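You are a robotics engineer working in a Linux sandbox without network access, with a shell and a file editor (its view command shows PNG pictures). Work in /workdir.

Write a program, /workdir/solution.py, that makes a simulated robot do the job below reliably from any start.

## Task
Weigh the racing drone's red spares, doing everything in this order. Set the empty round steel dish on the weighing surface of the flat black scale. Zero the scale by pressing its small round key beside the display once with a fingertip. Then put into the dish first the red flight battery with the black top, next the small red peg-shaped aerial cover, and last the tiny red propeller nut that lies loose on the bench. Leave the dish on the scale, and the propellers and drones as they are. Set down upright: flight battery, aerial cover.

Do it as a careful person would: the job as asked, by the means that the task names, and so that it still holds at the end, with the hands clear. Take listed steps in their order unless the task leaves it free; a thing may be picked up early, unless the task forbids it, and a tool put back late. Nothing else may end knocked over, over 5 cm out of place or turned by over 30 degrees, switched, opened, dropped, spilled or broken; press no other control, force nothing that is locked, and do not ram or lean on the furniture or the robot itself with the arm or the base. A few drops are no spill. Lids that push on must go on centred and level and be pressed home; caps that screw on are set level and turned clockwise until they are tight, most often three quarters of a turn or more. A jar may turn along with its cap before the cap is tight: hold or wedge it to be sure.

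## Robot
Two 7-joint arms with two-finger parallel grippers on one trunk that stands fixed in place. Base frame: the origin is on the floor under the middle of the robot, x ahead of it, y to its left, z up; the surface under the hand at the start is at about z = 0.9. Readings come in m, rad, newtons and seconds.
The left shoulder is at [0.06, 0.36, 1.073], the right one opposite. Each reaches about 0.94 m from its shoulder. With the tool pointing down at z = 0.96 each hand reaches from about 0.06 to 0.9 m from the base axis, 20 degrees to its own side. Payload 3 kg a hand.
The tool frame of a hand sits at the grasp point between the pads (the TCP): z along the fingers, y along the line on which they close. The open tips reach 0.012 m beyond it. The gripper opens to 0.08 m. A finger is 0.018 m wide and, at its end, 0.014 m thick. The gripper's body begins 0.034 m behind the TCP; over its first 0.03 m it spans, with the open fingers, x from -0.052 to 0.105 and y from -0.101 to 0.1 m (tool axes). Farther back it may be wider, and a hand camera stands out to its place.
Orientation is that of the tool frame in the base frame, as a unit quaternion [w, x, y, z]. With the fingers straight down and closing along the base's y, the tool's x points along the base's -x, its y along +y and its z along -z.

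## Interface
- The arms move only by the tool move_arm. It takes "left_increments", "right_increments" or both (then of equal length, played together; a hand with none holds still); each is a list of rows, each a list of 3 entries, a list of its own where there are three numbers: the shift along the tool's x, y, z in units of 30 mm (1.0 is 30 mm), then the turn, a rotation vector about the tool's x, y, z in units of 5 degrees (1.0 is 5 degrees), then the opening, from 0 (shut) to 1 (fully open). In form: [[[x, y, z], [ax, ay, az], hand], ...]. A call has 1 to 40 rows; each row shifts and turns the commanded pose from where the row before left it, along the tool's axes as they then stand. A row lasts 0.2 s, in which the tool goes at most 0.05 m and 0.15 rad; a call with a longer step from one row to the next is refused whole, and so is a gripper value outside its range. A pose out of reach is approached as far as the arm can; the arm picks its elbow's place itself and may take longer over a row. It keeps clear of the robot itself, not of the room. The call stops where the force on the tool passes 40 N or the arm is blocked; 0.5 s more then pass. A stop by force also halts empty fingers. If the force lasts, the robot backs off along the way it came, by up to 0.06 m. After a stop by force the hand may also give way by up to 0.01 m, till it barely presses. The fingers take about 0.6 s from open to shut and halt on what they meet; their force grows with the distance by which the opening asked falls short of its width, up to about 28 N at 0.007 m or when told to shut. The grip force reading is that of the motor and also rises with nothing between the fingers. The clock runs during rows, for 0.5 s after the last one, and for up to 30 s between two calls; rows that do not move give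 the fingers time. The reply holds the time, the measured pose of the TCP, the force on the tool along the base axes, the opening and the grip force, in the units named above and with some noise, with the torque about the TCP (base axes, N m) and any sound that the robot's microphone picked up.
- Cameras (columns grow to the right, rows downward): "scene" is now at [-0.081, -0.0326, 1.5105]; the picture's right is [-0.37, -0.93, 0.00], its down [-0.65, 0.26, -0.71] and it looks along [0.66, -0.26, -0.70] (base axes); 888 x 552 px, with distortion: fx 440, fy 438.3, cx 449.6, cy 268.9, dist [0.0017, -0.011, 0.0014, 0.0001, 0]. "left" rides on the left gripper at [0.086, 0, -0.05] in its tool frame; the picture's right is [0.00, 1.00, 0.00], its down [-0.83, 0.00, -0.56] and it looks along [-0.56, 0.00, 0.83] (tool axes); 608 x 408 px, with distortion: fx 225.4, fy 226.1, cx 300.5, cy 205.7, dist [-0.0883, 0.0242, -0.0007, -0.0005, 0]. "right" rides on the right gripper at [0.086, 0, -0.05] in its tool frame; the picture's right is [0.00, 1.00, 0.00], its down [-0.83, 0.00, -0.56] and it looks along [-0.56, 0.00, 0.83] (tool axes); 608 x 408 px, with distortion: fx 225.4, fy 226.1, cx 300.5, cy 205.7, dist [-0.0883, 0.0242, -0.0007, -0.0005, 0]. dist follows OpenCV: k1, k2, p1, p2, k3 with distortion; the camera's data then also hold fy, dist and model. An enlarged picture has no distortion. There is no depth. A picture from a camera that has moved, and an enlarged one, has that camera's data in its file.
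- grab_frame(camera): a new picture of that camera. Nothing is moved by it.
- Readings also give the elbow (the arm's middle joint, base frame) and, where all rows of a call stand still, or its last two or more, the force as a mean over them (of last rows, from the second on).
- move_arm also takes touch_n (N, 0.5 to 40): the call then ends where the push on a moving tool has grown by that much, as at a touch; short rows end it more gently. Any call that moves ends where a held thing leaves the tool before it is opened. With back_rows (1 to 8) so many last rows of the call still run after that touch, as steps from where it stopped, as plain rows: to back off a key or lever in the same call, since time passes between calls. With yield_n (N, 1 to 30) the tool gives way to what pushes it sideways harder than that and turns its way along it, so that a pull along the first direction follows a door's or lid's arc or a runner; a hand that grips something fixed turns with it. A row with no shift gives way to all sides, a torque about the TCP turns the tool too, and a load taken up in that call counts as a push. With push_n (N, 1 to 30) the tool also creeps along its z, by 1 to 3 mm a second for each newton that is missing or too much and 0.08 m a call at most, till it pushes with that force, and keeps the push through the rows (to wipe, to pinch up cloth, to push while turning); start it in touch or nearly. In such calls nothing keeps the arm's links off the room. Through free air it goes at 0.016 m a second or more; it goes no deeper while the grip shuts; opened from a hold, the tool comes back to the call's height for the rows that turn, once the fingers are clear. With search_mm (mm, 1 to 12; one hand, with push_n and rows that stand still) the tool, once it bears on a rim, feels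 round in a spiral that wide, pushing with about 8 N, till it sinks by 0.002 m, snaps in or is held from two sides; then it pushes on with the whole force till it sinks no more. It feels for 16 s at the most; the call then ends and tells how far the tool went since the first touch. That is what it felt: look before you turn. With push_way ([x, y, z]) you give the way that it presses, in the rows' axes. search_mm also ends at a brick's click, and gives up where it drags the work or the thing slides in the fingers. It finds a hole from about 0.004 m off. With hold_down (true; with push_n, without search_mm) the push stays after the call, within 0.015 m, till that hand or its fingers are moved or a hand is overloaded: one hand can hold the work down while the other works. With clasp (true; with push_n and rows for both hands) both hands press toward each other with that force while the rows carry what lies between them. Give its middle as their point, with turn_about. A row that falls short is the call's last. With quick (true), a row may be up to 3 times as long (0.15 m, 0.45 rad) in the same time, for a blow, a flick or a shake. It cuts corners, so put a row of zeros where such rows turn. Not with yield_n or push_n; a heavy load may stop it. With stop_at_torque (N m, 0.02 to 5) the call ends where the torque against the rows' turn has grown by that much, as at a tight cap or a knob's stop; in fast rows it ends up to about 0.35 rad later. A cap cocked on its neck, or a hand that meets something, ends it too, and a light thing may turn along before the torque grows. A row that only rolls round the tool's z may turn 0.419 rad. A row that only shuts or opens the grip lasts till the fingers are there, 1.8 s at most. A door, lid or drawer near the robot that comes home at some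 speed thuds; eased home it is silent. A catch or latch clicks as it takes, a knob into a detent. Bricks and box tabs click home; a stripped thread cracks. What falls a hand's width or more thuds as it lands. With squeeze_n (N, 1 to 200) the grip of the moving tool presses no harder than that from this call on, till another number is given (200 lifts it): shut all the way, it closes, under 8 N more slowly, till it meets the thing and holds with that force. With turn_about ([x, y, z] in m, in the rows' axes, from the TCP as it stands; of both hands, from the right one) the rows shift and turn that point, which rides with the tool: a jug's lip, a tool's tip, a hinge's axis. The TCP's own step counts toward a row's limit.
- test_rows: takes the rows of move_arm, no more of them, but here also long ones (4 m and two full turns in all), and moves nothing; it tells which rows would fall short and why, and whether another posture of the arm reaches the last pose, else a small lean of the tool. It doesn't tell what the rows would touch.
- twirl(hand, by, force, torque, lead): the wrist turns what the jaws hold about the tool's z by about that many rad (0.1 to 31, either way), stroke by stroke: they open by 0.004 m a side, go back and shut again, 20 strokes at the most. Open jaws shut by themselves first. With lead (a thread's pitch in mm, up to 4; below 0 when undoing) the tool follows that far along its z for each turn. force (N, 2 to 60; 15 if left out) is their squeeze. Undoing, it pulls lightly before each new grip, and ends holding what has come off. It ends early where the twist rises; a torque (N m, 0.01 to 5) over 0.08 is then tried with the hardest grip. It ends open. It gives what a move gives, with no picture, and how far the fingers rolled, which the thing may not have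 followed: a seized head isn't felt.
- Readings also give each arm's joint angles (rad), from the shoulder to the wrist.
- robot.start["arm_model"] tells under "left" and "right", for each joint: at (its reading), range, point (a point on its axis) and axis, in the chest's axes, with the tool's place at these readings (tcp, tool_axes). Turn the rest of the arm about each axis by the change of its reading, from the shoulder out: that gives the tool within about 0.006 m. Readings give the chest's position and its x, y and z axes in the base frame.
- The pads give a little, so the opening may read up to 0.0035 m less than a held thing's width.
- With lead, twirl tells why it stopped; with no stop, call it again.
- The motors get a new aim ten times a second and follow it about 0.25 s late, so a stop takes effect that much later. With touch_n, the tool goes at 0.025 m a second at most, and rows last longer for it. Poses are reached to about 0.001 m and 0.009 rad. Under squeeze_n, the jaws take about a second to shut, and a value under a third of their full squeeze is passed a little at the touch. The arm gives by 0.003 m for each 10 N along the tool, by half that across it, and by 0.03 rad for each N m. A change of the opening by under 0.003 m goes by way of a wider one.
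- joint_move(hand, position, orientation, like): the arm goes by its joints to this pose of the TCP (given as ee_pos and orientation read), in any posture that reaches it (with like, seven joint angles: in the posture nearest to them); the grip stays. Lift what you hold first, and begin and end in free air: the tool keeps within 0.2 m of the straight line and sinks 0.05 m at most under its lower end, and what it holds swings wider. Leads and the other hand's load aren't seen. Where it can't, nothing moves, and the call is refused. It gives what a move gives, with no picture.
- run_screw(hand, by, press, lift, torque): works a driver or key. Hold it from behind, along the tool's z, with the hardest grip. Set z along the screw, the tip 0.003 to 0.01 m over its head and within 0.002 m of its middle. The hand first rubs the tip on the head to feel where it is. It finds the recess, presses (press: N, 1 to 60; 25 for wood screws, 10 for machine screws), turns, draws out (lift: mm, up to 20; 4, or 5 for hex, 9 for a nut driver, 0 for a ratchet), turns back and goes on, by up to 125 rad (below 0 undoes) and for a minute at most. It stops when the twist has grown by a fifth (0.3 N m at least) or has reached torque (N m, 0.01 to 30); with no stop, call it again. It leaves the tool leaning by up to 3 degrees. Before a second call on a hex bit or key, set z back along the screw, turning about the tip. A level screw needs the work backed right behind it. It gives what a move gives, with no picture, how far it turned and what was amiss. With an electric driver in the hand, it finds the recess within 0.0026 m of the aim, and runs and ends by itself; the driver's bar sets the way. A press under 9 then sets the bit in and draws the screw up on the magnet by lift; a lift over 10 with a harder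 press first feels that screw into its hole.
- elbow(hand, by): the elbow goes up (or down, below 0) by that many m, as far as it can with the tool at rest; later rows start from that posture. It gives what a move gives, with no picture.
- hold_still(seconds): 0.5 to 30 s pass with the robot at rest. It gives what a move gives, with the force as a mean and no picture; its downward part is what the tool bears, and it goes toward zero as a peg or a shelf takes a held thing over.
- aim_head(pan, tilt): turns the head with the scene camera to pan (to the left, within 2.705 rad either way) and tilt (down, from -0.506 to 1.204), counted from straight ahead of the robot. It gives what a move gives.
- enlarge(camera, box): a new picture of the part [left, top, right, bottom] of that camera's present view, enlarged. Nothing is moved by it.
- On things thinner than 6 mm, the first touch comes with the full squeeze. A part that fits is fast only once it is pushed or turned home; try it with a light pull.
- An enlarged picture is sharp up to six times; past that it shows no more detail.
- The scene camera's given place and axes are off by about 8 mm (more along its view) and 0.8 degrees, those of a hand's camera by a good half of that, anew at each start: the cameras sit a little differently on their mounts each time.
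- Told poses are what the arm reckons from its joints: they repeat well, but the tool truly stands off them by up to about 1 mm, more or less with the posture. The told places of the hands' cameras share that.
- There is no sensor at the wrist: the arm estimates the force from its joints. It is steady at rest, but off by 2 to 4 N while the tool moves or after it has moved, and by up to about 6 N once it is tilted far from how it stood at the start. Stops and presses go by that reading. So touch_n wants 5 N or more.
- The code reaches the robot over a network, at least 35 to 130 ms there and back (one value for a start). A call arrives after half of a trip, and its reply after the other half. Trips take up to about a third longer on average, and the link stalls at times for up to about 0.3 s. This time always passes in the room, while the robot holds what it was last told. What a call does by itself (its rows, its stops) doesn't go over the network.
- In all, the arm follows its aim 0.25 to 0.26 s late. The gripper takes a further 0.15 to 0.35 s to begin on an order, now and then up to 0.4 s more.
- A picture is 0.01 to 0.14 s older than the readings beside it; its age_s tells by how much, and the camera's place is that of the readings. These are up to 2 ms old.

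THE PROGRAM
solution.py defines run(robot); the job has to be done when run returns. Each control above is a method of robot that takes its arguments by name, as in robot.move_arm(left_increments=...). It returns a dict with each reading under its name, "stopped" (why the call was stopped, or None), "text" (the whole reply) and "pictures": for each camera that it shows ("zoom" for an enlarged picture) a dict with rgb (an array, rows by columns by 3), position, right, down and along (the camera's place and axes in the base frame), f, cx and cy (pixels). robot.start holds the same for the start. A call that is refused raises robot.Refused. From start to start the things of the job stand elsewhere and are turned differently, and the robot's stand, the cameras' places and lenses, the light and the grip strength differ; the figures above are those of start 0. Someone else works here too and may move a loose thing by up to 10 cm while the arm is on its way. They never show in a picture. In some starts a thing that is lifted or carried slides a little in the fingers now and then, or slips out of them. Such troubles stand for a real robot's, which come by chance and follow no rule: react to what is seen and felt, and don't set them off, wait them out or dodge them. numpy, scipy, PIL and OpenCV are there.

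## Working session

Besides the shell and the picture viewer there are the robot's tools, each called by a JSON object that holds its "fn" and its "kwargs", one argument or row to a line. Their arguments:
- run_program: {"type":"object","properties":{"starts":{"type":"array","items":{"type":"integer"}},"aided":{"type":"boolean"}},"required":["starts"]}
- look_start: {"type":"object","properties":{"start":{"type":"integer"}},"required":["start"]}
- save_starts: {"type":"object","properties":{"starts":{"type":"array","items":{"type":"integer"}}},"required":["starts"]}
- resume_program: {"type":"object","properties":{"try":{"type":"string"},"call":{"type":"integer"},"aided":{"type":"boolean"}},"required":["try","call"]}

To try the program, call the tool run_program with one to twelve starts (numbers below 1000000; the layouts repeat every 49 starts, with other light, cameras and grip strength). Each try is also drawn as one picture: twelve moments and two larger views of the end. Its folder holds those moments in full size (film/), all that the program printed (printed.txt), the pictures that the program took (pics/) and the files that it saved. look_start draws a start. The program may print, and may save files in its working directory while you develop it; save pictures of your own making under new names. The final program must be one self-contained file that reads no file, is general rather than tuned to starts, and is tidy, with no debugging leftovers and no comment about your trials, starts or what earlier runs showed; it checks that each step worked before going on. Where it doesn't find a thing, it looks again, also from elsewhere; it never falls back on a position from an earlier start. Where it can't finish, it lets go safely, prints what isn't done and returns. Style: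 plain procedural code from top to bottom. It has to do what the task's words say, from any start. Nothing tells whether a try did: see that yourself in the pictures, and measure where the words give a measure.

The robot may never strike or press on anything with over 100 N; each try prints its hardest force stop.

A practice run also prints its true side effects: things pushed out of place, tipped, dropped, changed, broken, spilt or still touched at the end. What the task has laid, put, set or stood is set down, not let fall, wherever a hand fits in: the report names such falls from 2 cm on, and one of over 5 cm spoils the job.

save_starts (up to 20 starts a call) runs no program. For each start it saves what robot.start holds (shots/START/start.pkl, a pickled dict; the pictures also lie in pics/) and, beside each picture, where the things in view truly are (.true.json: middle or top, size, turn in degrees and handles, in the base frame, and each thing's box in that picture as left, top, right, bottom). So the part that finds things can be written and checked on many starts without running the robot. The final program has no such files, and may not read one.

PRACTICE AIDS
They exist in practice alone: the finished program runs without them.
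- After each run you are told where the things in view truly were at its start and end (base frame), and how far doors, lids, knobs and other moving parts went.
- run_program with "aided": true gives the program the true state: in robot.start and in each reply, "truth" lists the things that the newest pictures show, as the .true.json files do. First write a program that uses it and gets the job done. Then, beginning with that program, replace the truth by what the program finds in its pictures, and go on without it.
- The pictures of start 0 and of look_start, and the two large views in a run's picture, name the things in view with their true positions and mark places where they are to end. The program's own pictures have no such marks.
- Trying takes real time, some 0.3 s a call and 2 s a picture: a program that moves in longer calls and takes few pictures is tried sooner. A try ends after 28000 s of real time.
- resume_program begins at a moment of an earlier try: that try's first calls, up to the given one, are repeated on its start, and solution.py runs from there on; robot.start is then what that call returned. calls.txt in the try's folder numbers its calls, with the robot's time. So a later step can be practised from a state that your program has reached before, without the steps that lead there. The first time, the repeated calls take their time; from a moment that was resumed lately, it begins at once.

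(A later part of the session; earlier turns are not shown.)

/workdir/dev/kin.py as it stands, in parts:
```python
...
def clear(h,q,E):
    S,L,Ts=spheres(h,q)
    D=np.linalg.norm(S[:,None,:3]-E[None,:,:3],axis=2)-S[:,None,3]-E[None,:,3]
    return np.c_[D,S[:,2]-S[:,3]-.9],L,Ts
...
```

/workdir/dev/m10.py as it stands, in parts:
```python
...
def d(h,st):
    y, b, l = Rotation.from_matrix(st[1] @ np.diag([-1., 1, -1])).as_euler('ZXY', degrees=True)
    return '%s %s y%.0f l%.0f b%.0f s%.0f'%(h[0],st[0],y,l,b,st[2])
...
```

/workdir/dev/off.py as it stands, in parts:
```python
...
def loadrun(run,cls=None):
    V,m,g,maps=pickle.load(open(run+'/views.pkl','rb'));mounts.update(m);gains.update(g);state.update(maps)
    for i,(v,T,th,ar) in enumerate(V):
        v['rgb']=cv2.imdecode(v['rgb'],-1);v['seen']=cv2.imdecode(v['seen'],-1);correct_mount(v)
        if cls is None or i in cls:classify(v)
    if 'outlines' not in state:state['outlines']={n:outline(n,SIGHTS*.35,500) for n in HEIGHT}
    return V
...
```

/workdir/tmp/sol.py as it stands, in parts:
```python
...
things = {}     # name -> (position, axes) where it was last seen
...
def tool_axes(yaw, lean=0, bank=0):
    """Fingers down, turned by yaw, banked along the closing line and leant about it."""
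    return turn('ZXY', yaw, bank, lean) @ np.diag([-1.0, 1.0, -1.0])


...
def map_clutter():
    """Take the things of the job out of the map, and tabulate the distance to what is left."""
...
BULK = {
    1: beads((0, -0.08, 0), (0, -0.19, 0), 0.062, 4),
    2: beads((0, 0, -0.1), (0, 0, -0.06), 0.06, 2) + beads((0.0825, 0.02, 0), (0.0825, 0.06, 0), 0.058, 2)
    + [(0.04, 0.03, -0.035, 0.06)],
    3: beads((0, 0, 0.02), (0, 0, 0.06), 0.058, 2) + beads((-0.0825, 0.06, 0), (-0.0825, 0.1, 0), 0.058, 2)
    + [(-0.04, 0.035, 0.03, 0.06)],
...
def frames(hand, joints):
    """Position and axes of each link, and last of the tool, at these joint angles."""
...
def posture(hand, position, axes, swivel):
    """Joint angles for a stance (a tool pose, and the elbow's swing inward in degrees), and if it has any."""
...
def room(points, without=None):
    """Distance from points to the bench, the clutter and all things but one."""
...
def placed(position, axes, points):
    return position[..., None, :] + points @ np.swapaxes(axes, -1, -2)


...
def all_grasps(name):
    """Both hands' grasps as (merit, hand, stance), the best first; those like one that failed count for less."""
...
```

```bash
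cd /workdir && sed -E 's/ +/ /g; s/gap.*//' runs/043_start74/log.txt | cut -c1-135 | head -40
```

```text
 152 by 0.0024 [0.336 0.188 1.044] 1.0438096090232212
 153 #1 e l [0.9214, 0.0229, 0.9556] y166 l55 b12 s87 sw90 q 0.8,1.7,-1.5,0.7 
 153 by 0.0024 [0.336 0.188 1.044] 1.0438096090232212
 154 #2 e l [0.9214, 0.0229, 0.9556] y166 l55 b12 s87 sw90 q 0.8,1.7,-1.5,0.7 
 154 by 0.0024 [0.336 0.188 1.044] 1.0438096090232212
 155 #3 e l [0.9214, 0.0229, 0.9556] y166 l55 b12 s87 sw90 q 0.8,1.7,-1.5,0.7 
 156 #4 m l [0.922, 0.0228, 0.9651] y166 l55 b12 s87 sw83 q 0.8,1.6,-1.4,0.7 
 156 by -0.0033 [0.336 0.186 1.053] 1.0530655540296707
 157 #5 e l [0.922, 0.0231, 0.9652] y166 l55 b12 s87 sw83 q 0.8,1.6,-1.4,0.7 
 158 #6 m l [0.9216, 0.0225, 0.9758] y166 l57 b13 s87 sw82 q 0.8,1.6,-1.4,0.7 
 158 by -0.0039 [0.334 0.183 1.058] 1.0574539791598003
 159 #7 e l [0.9216, 0.0227, 0.9758] y166 l57 b13 s87 sw82 q 0.8,1.6,-1.4,0.7 
 160 #8 m l [0.921, 0.0233, 0.9862] y166 l57 b13 s87 sw82 q 0.8,1.6,-1.4,0.8 
 160 by -0.0050 [0.331 0.178 1.064] 1.0636110555441511
 161 #9 e l [0.921, 0.0232, 0.9859] y166 l57 b13 s87 sw82 q 0.8,1.6,-1.4,0.8 
 162 #10 m l [0.9221, 0.0229, 0.9761] y166 l57 b13 s87 sw82 q 0.8,1.6,-1.4,0.7 
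 162 by -0.0041 [0.335 0.184 1.058] 1.0576782895653745
 163 #11 e l [0.9221, 0.0227, 0.9763] y166 l57 b13 s87 sw82 q 0.8,1.6,-1.4,0.7 
 164 #12 m l [0.9216, 0.023, 0.9657] y166 l56 b12 s87 sw82 q 0.8,1.6,-1.4,0.7 
 164 by -0.0041 [0.336 0.186 1.054] 1.054194435433459
 165 #13 e l [0.9216, 0.0229, 0.9657] y166 l56 b12 s87 sw82 q 0.8,1.6,-1.4,0.7 
 166 #14 m l [0.9216, 0.0232, 0.9554] y166 l55 b12 s87 sw82 q 0.8,1.6,-1.4,0.7 
 166 by -0.0038 [0.337 0.189 1.05 ] 1.0504786179745063
 167 #15 e l [0.9217, 0.023, 0.9558] y166 l55 b12 s87 sw82 q 0.8,1.6,-1.4,0.7 
 168 #16 m l [0.9202, 0.0227, 0.9452] y166 l55 b12 s87 sw81 q 0.8,1.6,-1.4,0.7 
 168 by -0.0038 [0.338 0.19 1.046] 1.0458821102434115
 169 #17 e l [0.9203, 0.0227, 0.9452] y166 l55 b12 s87 sw81 q 0.8,1.6,-1.4,0.7 
 170 #18 m l [0.9207, 0.0231, 0.935] y167 l54 b12 s87 sw82 q 0.8,1.6,-1.4,0.7 
 170 by -0.0028 [0.341 0.196 1.041] 1.0410865258897115
 171 #19 e l [0.9209, 0.0234, 0.9349] y167 l54 b12 s87 sw82 q 0.8,1.6,-1.4,0.7 
 171 END scale 
 171 END dish TRUE [0.47, -0.22, 0.921] yaw -90.0 tilt 0 foot 0.9
 171 END battery TRUE [0.647, -0.245, 0.939] yaw -5.0 tilt 0 foot 0.9
 171 END cover TRUE [0.927, 0.024, 0.914] yaw -90.0 tilt 0 foot 0.9
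 171 END nut TRUE [0.477, -0.076, 0.903] yaw -90.0 tilt 0 foot 0.9
 171 real 12 cpu 1
```

```bash
cd /workdir && cat dev/motor.py; for d in runs/03[0-8]_start{12,15,25,61}; do [ -f $d/views.pkl ] && python dev/motor.py $d | cut -c1-200; done; cat > tmp/v4.py <<'E'
import sys,re; sys.path.insert(0,'dev')
from m10 import *
V=loadrun('runs/042_start74',[]);things.clear();things.update(next(v[2] for v in V if len(v[2])==5));map_clutter()
def show(st):
    q=posture('left',*st)[0];ch=frames('left',q);o=[]
    for link in (1,2,3,7):
        S=np.array(BULK[link]);P=placed(*ch[link],S[:,:3]);c=room(P,'cover')-S[:,3];k=c.argmin();o.append('%d:%d %.0f %s'%(link,k,1000*c[k],P[k]))
    print(d('left',st),'q4 %.2f'%q[3],*o)
show((np.array([.9208,.0259,.9227]),tool_axes(167,53,12),87));show((np.array([.9212,.0234,.9224]),tool_axes(167,53,12),84));show((np.array([.9212,.0234,.9224]),tool_axes(167,53,12),87))
for k in range(3):
    m,h,st=all_grasps('cover')[0];print('%.2f'%m,end=' ');show(st)
E
python tmp/v4.py
```

```text
import pickle,sys,numpy as np
for r in sys.argv[1:]:
    try:V=pickle.load(open(r+'/views.pkl','rb'))[0]
    except Exception:continue
    out=[]
    for i in range(1,len(V)):
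        for n,t in V[i][1].items():
            o=V[i-1][1].get(n)
            if o and 'motor' in n:
                d=np.linalg.norm(np.subtract(o['centre'],t['centre']))
                if d>.0015 or abs(o.get('now',0)-t.get('now',0))>1:out.append('v%d %s %.0fmm %.0fdeg'%(i,n.replace(' drone','').replace(' motor',''),d*1e3,t.get('now',0)-o.get('now',0)))
    if out:print(r[5:],'; '.join(out[:4]))
036_start15 v40 research front right 0mm 6deg
037_start15 v38 research rear right 3mm 13deg; v38 research front right 2mm 26deg
l [0.921 0.026 0.923] y167 l53 b12 s87 q4 0.64 1:3 73 [0.195 0.228 1.054] 2:3 6 [0.333 0.2   0.974] 3:0 7 [0.344 0.199 1.053] 7:24 4 [0.854 0.052 0.915]
l [0.921 0.023 0.922] y167 l53 b12 s84 q4 0.60 1:3 70 [0.198 0.23  1.056] 2:2 2 [0.341 0.204 1.014] 3:0 1 [0.348 0.205 1.053] 7:24 3 [0.855 0.05  0.914]
l [0.921 0.023 0.922] y167 l53 b12 s87 q4 0.61 1:3 70 [0.197 0.23  1.053] 2:3 2 [0.336 0.204 0.973] 3:0 2 [0.347 0.204 1.052] 7:24 3 [0.855 0.05  0.914]
-1.25 l [0.921 0.026 0.922] y167 l52 b12 s86 q4 0.63 1:3 72 [0.196 0.228 1.055] 2:2 6 [0.339 0.2   1.014] 3:0 6 [0.345 0.2   1.054] 7:24 3 [0.854 0.052 0.914]
-1.22 l [0.921 0.026 0.922] y168 l54 b6 s85 q4 0.62 1:3 73 [0.195 0.228 1.054] 2:2 7 [0.338 0.199 1.012] 3:0 6 [0.345 0.2   1.052] 7:26 3 [0.849 0.029 0.917]
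-1.24 l [0.921 0.026 0.922] y167 l53 b7 s85 q4 0.63 1:3 73 [0.195 0.228 1.055] 2:2 7 [0.339 0.199 1.013] 3:0 6 [0.345 0.2   1.052] 7:26 4 [0.849 0.029 0.918]
```

```bash
cd /workdir && ls && cat build.sh && wc -l src/* && cat src/a_head.py
```

```text
build.sh
dev
pics
runs
shots
solution.py
src
start0
tmp
#!/bin/bash
# build.sh dev | final
cd /workdir
if [ "$1" = dev ]; then cat src/[a-z]_*.py > solution.py; else cat src/[a-y]_*.py | grep -v '#DEBUG' > solution.py; fi
python -c "import ast;ast.parse(open('solution.py').read())"; wc -l solution.py
  135 src/a_head.py
  386 src/b_pictures.py
  346 src/c_plan.py
  352 src/d_move.py
  344 src/e_job.py
   77 src/z_dev.py
 1640 total
"""Weigh the racing drone's red spares.

The hands first fly over the bench to calibrate the cameras, map the clutter and find the
things. Every grasp and set-down is then chosen for its clearance in that map, corrected by a
close look, and checked by the finger gap and by another look.
"""
import itertools

import cv2
import numpy as np
from scipy import ndimage
from scipy.optimize import least_squares
from scipy.spatial import KDTree
from scipy.spatial.transform import Rotation

UP = np.array([0.0, 0.0, 1.0])
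BENCH = 0.9
SIDE = {'left': 1, 'right': -1}
SPARES = ('battery', 'cover', 'nut')

# Shapes of the things, each in a frame at the middle of its foot with z up.
HEIGHT = {'scale': 0.018, 'dish': 0.042, 'battery': 0.074, 'cover': 0.029, 'nut': 0.007}
RADIUS = {'scale': 0.095, 'dish': 0.074, 'battery': 0.025, 'cover': 0.0125, 'nut': 0.006}
DISH_FLOOR = (0.0615, 0.014)                # radius and height
PAN = np.array([-0.018, 0.0, 0.018])        # middle of the weighing surface
KEY = np.array([0.074, 0.049, 0.021])       # top of the zero key
DISPLAY = np.array([0.074, 0.0, 0.018])     # middle of the display
ZERO_WRITING = 0.036                        # "0 g" is shorter than this on it, a weight is longer

# The grid over the bench in which the clutter is mapped.
CELL = 0.004
CORNER = np.array([0.14, -0.62, BENCH])
CELLS = np.array([240, 300, 90])

# Directions, spread evenly over the sphere, from which the things' outlines are tabulated.
SIGHTS = np.array([(np.sqrt(1 - z * z) * np.cos(2.39996 * k), np.sqrt(1 - z * z) * np.sin(2.39996 * k), z)
                   for k, z in enumerate(np.linspace(-1, 1, 400))])

rng = np.random.default_rng(0)
state = {}      # the robot, its last readings and the maps
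mounts = {}     # camera -> shift and turn of the camera on its mount
gains = {}      # camera -> white balance
things = {}     # name -> (position, axes) where it was last seen
arms = {}       # hand -> commanded opening, elbow swivel and load


# ---------------------------------------------------------------- geometry

def unit(v):
    return v / np.maximum(np.linalg.norm(v, axis=-1, keepdims=True), 1e-9)


def dot(a, b):
    return (a * b).sum(-1, keepdims=True)


def norm(v):
    return np.linalg.norm(v, axis=-1)


def ramp(x, zero, one):
    return np.clip((x - zero) / (one - zero), 0, 1)


def apply(axes, v):
    return (axes @ np.asarray(v)[..., None])[..., 0]


def turn(order, *degrees):
    """Rotation matrices from Euler angles, which may be arrays."""
    angles = np.stack(np.broadcast_arrays(*degrees), -1).astype(float)
    return Rotation.from_euler(order, angles, degrees=True).as_matrix()


def spin(yaw):
    return turn('ZX', yaw, 0)


def tool_axes(yaw, lean=0, bank=0):
    """Fingers down, turned by yaw, banked along the closing line and leant about it."""
    return turn('ZXY', yaw, bank, lean) @ np.diag([-1.0, 1.0, -1.0])


def lattice(*ticks):
    return np.stack(np.meshgrid(*ticks, indexing='ij'), -1).reshape(-1, len(ticks))


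def block(*excess):
    """Signed distance to a box or cylinder, from the excess over each of its bounds."""
    excess = np.stack(excess)
    return np.sqrt((np.maximum(excess, 0) ** 2).sum(0)) + np.minimum(excess.max(0), 0)


def solid(name, points):
    """Signed distance to a thing from points in its own frame."""
    x, y, z = np.moveaxis(points, -1, 0)
    r, level = np.hypot(x, y), np.maximum(-z, z - HEIGHT[name])
    if name == 'scale':
        return block(block(abs(x) - 0.08, abs(y) - 0.059) - 0.015, level)
    if name == 'battery':
        return block(abs(x) - 0.0172, abs(y) - 0.0155, level + 0.002) - 0.002
    if name == 'dish':
        wall = 0.94 * (r - RADIUS[name]) + 0.34 * (HEIGHT[name] - z)
        return np.minimum(block(abs(wall + 0.001) - 0.0015, level),
                          block(wall, np.maximum(-z, z - DISH_FLOOR[1])))
    shaft, flange = (0.008, 0.003) if name == 'cover' else (0.0042, 0.002)
    return np.minimum(block(r - shaft, level), block(r - RADIUS[name], np.maximum(-z, z - flange)))


def distance_to(name, points):
    position, axes = things[name]
    return solid(name, (points - position) @ axes)


def point_of(name, local):
    position, axes = things[name]
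    return position + apply(axes, local)


def middle(name):
    return point_of(name, UP * HEIGHT[name] / 2)


def ground(name, points):
    """The points, lowered onto what would bear that thing there: bench, scale or dish."""
    points = points * [1, 1, 0] + UP * BENCH
    if name != 'scale':
        points[..., 2] += HEIGHT['scale'] * (distance_to('scale', points + UP * 0.01) < 0)
    if name not in ('scale', 'dish'):
        floor = point_of('dish', UP * DISH_FLOOR[1])
        inside = norm((points - floor)[..., :2]) < DISH_FLOOR[0]
        points[..., 2] = np.where(inside, floor[2], points[..., 2])
    return points
```

```bash
cd /workdir && cat src/e_job.py
```

```text
# ---------------------------------------------------------------- picking and placing

def all_grasps(name):
    """Both hands' grasps as (merit, hand, stance), the best first; those like one that failed count for less."""
    grasps = []
    for hand in SIDE:
        for merit, stance in plan_grasps(hand, name):
            failures = sum(norm(stance[0] - position) < 0.01 and np.trace(stance[1].T @ axes) > 2.85
                           for position, axes, _ in state['failed'])
            merit = max(merit - 0.15 * failures, min(merit, 0))
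            grasps.append((merit - 0.1 * failures - 0.1 * (hand == 'left'), hand, stance))
    if not grasps:
        raise RuntimeError(f'the {name} is out of reach')
    return sorted(grasps, key=lambda grasp: -grasp[0])


def pick(hand, name, stance, confirmed):
    """Come down on a thing, looking at it on the way, grip it and lift it. Tells if that worked.

    Unless its place has just been confirmed, the hand turns back where it does not see the thing.
    """
    engage(hand)
    arms[hand]['gap'] = OPENING[name]
    over = {'dish': 0.05, 'battery': 0.045, 'cover': 0.032, 'nut': 0.02}[name]
    if not travel(hand, raised(hand, stance, over + 0.05)):
        return False
    for height in (over, 0):
        fit = refine(name, [snap(hand)], *things[name], 0.003)
        shift = fit[1] - things[name][0]
        if norm(shift) < 0.008 and accept(name, fit, 0.75):
            stance = (stance[0] + shift, *stance[1:])
        elif not confirmed:
            return False
        shift_to(hand, raised(hand, stance, height), 0.005, touch_n=9)
        if stance_of(hand)[0][2] > stance[0][2] + height + 0.01:
            break
    if arrived(hand, stance):
        if name == 'nut':
            feel_down(hand)
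        set_gap(hand, 0.0, squeeze_n=14 if name in ('cover', 'nut') else 200)
    if arms[hand]['gap'] or not gripping(hand, name):
        set_gap(hand, OPENING[name])
        shift_to(hand, raised(hand, stance_of(hand), over))
        return False
    position, axes = held_as(name, stance_of(hand))
    if name != 'dish':
        position[1] -= (position - axes[:, 2] * (position @ axes[:, 2]))[1]     # the fingers centre it
    arms[hand]['load'] = (name, (position, axes))
    draw_out(hand, name)
    shift_to(hand, raised(hand, stance_of(hand), HOVER[name] + 0.005), 0.008)
    return still_held(hand)


def feel_down(hand):
    """Lower the fingertips onto what the flat nut lies on, and slide them around it.

    The scale's edge would tip under the touch. Where the nut has rolled under that edge, the scale is eased aside.
    """
    position, axes, _ = stance_of(hand)
    if abs(things['nut'][0][2] - BENCH - HEIGHT['scale']) > 0.005:
        follow(hand, [(position - UP * 0.006, axes)], 0.001, touch_n=5)
        position = stance_of(hand)[0] + UP * 0.0003
    way = (middle('nut') - position) * [1, 1, 0]
    way *= norm(way) > 0.003
    follow(hand, [(position, axes), (position + way, axes)], 0.002)
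    if distance_to('scale', middle('nut')) < 0.02:
        for name in things.keys() - {'nut'}:
            if middle(name)[2] > middle('nut')[2]:
                things[name] = (things[name][0] + 0.7 * way, things[name][1])


def draw_out(hand, name):
    """Slide the load out from under whatever overhangs it, such as a propeller's blade."""
    position, axes, swivel = stance_of(hand)
    far, yaws = lattice(np.linspace(0, 1, 12), range(0, 360, 20)).T
    shifts = (0.025 + 1.4 * RADIUS[name]) * far[:, None] * spin(yaws)[..., 0]
    points = point_of(name, hull(name)) + UP * 0.015
    if room(points + UP * 0.02, name).min() < 0.008:
        joints, reached = posture(hand, position + shifts, axes, np.full(len(shifts), swivel))
        merit = (ramp(room(points + shifts[:, None], name).min(1), 0, 0.014)
                 + ease(hand, joints, OPENING[name], name) - 0.4 * far - 9 * ~reached)
        shift = shifts[merit.argmax()]
        for share in (0, 1):
            shift_to(hand, (position + share * shift + UP * 0.002, axes, swivel), 0.005)


def lower(hand):
    """Lower the load till it touches. Tells if that was low enough for it to be borne."""
    name = arms[hand]['load'][0]
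    snap(hand), snap_head(middle(name))  #DEBUG
    for _ in range(4):
        position, axes, _ = stance_of(hand)
        drop = point_of(name, hull(name))[:, 2].min() - ground(name, middle(name))[2]
        touched = follow(hand, [(position - UP * (max(drop, 0) + 0.008), axes)], 0.002, touch_n=6)
        if not still_held(hand):
            break
        if touched and position[2] - stance_of(hand)[0][2] > drop - HOVER[name]:
            return True
    return False


def let_go(hand):
    """Open the fingers, at first only a little, and rise clear of the load."""
    name = arms[hand]['load'][0]
    set_gap(hand, float(reading(hand, 'finger_gap')) + 0.006)
    set_gap(hand, OPENING[name] - 0.004)
    arms[hand]['load'] = None
    axes = things[name][1]
    things[name] = (ground(name, middle(name)), spin(np.degrees(np.arctan2(axes[1, 0], axes[0, 0]))))
    shift_to(hand, raised(hand, stance_of(hand), 0.08), 0.01)


def watch_dish(views):
    """Note it if these views show that the dish has been moved, along with what is in it."""
    fit = locate('dish', views, things['dish'][0], 0.11)
    shift, contents = fit[1] - things['dish'][0], [name for name in SPARES if in_place(name)]
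    if norm(shift) > 0.01 and accept('dish', fit):
        for name in contents:
            things[name] = (things[name][0] + shift, things[name][1])


def put(hand, goals):
    """Set the load down on the best of the goals, or else on the bench. Tells if it was held to the end."""
    name, held = arms[hand]['load']
    if goals is in_dish:
        watch_dish([snap_head(middle('dish'))])
    for places in (goals, on_bench):
        stance = plan_place(hand, name, held, stance_of(hand), places(name))[1]
        borne = stance and travel(hand, raised(hand, stance, HOVER[name] + 0.005)) and lower(hand)
        if not still_held(hand):
            return False
        if borne:
            break
    let_go(hand)
    return True


def touch(hand, stance, force):
    """Bring the shut fingertips down to a stance and on till they feel that force. Tells if the hand got there."""
    engage(hand)
    arms[hand]['gap'] = 0.0
    if not travel(hand, raised(hand, stance, 0.06)):
        return False
    shift_to(hand, raised(hand, stance, 0.012))
    follow(hand, [(stance[0] - UP * 0.006, stance[1])], 0.002, touch_n=force)
    return True


def graspable(name, **poses):
    """The merit of the best grasp of a thing, supposing that some things had these poses."""
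    actual = dict(things)
    things.update(poses)
    best = max((merit for hand in SIDE for merit, _ in plan_grasps(hand, name)), default=-9)
    things.update(actual)
    return best


def plan_nudge(name):
    """The stroke over free ground after which a lying thing is easiest to grasp: merit, hand, stance, stroke."""
    position, axes = things[name]
    top = 2 * middle(name) - ground(name, middle(name))
    tops = [top + offset * axes[:, 2] for offset in ((0, -0.02, 0.02) if name == 'battery' else (0,))]
    points, options = point_of(name, hull(name)) * [1, 1, 0] + top * UP, [(-9, None, None, None)]
    for length, yaw in lattice((0.025, 0.055), range(0, 360, 40)):
        stroke = length * spin(yaw)[:, 0]
        free = room(np.linspace(points, points + stroke, 8), name).clip(max=0.004).mean(1)
        if free.min() > free[0] - 0.0001:
            merit, hand, stance = plan_touch(name, tops - 0.005 * unit(stroke), stroke, (0, -20, 20, 40))
            if merit > 0.3:
                merit = 0.3 * merit - 4 * length + graspable(name, **{name: (position + stroke, axes)})
                options.append((merit, hand, stance, stroke))
    return max(options, key=lambda option: option[0])


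def nudge(name):
    """Draw a thing that lies in a tight spot into the open, with the fingertips on its top. Tells if it could."""
    _, hand, stance, stroke = plan_nudge(name)
    if hand is None or not touch(hand, stance, 5):
        return False
    position, axes, _ = stance_of(hand)
    press = -0.0012 * UP
    follow(hand, [(position + shift, axes) for shift in (press, stroke + press, stroke + 0.004 * UP)], 0.002)
    shift_to(hand, raised(hand, stance_of(hand), 0.06))
    search(name)
    return True


def look_at_scale():
    """Find the scale and what is on it anew, after the hand has met something where it expected nothing."""
    for name in things:
        if name == 'scale' or things[name][0][2] > BENCH + 0.01:
            search(name)
    state['bumps'] = 0


def transfer(name, goals, confirmed):
    """One attempt at moving a thing to a goal, or to a better place for a new grasp; then look at it."""
    grasps = all_grasps(name)
    goals = goals if upright(name) else on_bench
    merit, hand, stance = plan_transfer(name, grasps, goals(name))
    awkward = merit < min(grasps[0][0] - 0.15, -1 if name in state['regrasped'] else 0.3)
    if awkward and goals is not on_bench:
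        goals = on_bench
        merit, hand, stance = plan_transfer(name, grasps, goals(name))
    if hand is None or clearances(hand, posture(hand, *stance)[0], OPENING[name], name, BENCH)[:7].min() < -0.008:
        raise RuntimeError(f'there is no room to grasp the {name}')
    done = pick(hand, name, stance, confirmed) and put(hand, goals)
    if not done:
        state['failed'].append(stance)
    elif goals is on_bench:
        state['regrasped'].append(name)
    if not (done and accept(name, locate(name, [snap(hand)], things[name][0], 0.018)) and upright(name)):
        search(name)
    if state['bumps']:
        look_at_scale()
    return done


def in_place(name):
    """Whether a thing, as last seen, is where the job wants it."""
    if name == 'dish':
        return norm(things[name][0] - point_of('scale', PAN)) < 0.014
    inside = norm(things[name][0] - point_of('dish', UP * DISH_FLOOR[1])) < DISH_FLOOR[0] - RADIUS[name] / 2
    return inside and upright(name)


def bring(name, goals):
    """Move a thing to one of the goals. If it falls there, it is taken up again and set down."""
    confirmed, fallen_in = False, 0
    for _ in range(16):
        before = middle(name)
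        done = transfer(name, goals, confirmed)
        there = (done and upright(name)) if goals is on_bench else in_place(name)
        fallen_in = fallen_in + 1 if there else 0
        if there and (done or fallen_in > 3):
            return
        confirmed = norm(middle(name) - before) < 0.005
        for stuck in (confirmed and not done, False, False):
            if upright(name) or not (stuck or graspable(name) < -0.4) or not nudge(name):
                break
    raise RuntimeError(f'the {name} does not get to its place')


def cut_off(name):
    """Whether the dish and the battery, once on the scale, would be in the arm's way, or add to a tight reach."""
    now, actual = graspable(name), dict(things)
    for other, goals in (('dish', on_scale), ('battery', in_dish)):
        spots, axes, costs = goals(other)
        things[other] = (spots[costs.argmin()], axes[0])
    later = graspable(name)
    things.update(actual)
    state['cut'] = now, later  #DEBUG
    return later < max(now - 0.15, -0.6)


# ---------------------------------------------------------------- the scale

def read_display():
    """Look at the display: how long its writing is, or None if it is not where it should be."""
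    view = look_over(point_of('scale', DISPLAY), 150)
    step = 0.0005
    across, along = np.arange(-0.018, 0.018, step), np.arange(-0.036, 0.036, step)
    row, column, _ = pixels(view, point_of('scale', DISPLAY + lattice(across, along, [0])))
    colour = balanced(view)[row, column].reshape(len(across), -1, 3)
    r, g, b = cv2.split(cv2.GaussianBlur(colour, (0, 0), 2))
    green = ndimage.binary_opening((g > r + 1) & (g > b + 3), iterations=2)
    state['green'] = green.mean()  #DEBUG
    rows, columns = (np.flatnonzero(green.mean(axis) > 0.45) for axis in (1, 0))
    if len(rows) < 20 or len(columns) < 40:
        return None
    ink = colour[..., 1] < 0.75 * ndimage.grey_closing(colour[..., 1], 11)
    ink = ndimage.binary_opening(ink[rows[0] + 6:rows[-1] - 5, columns[0] + 6:columns[-1] - 5])
    written = np.flatnonzero(ink.sum(0) > 2)
    return np.ptp(written) * step if len(written) else None


def press_key():
    """Press the zero key. Tells if it clicked."""
    _, hand, stance = plan_touch('scale', [point_of('scale', KEY)])
    clicked = touch(hand, stance, 7) and 'click' in state['readings']['text']
    shift_to(hand, raised(hand, stance_of(hand), 0.06))
    return clicked


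def zero_scale():
    """Press the key with the dish in its place; a press that took is never repeated."""
    for _ in range(4):
        before = read_display()
        if before is None:
            search('scale')
        if not in_place('dish'):
            bring('dish', on_scale)
            continue
        clicked = press_key()
        after = read_display()
        if after and after < ZERO_WRITING:
            return
        if clicked:
            print('The key clicked, but zero could not be read on the display.')
            return
    raise RuntimeError('the zero key does not respond')


# ---------------------------------------------------------------- the job

def check_result():
    """Look into the dish from three sides, and put back what has left its place."""
    views = views_around(things['dish'][0], 0.22)
    watch_dish(views)
    for name in SPARES:
        if not (accept(name, locate(name, views, things[name][0], 0.02), 0.85) and in_place(name)):
            search(name)
        if not in_place(name):
            bring(name, in_dish)
    if norm(things['dish'][0] - point_of('scale', PAN)) > 0.03:
        print('Not done: the dish has left the middle of the weighing surface.')


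def run(robot):
    state.update(robot=robot, readings=robot.start, regrasped=[], failed=[], bumps=0,
                 outlines={name: outline(name, 0.35 * SIGHTS, 500) for name in ('scale', *SPARES)})
    mounts.update({camera: np.zeros(6) for camera in ('scene', 'left', 'right')})
    arms.update({hand: {'gap': 0.08, 'swivel': 0.0, 'drift': 0.0, 'load': None, 'parked': True} for hand in SIDE})
    to_do = ['dish onto the scale', 'zeroing', 'battery into the dish', 'cover into the dish', 'nut into the dish']
    try:
        survey()
        if cut_off('cover'):
            bring('cover', on_bench)
        bring('dish', on_scale)
        to_do.pop(0)
        zero_scale()
        to_do.pop(0)
        for name in SPARES:
            bring(name, in_dish)
            to_do.pop(0)
        check_result()
    except (RuntimeError, robot.Refused) as trouble:
        print(f'Stopped because {trouble}. Not done: {", ".join(to_do) or "the last check"}.')
    for hand in SIDE:
        if still_held(hand):
            put(hand, on_bench)
        park(hand)
```

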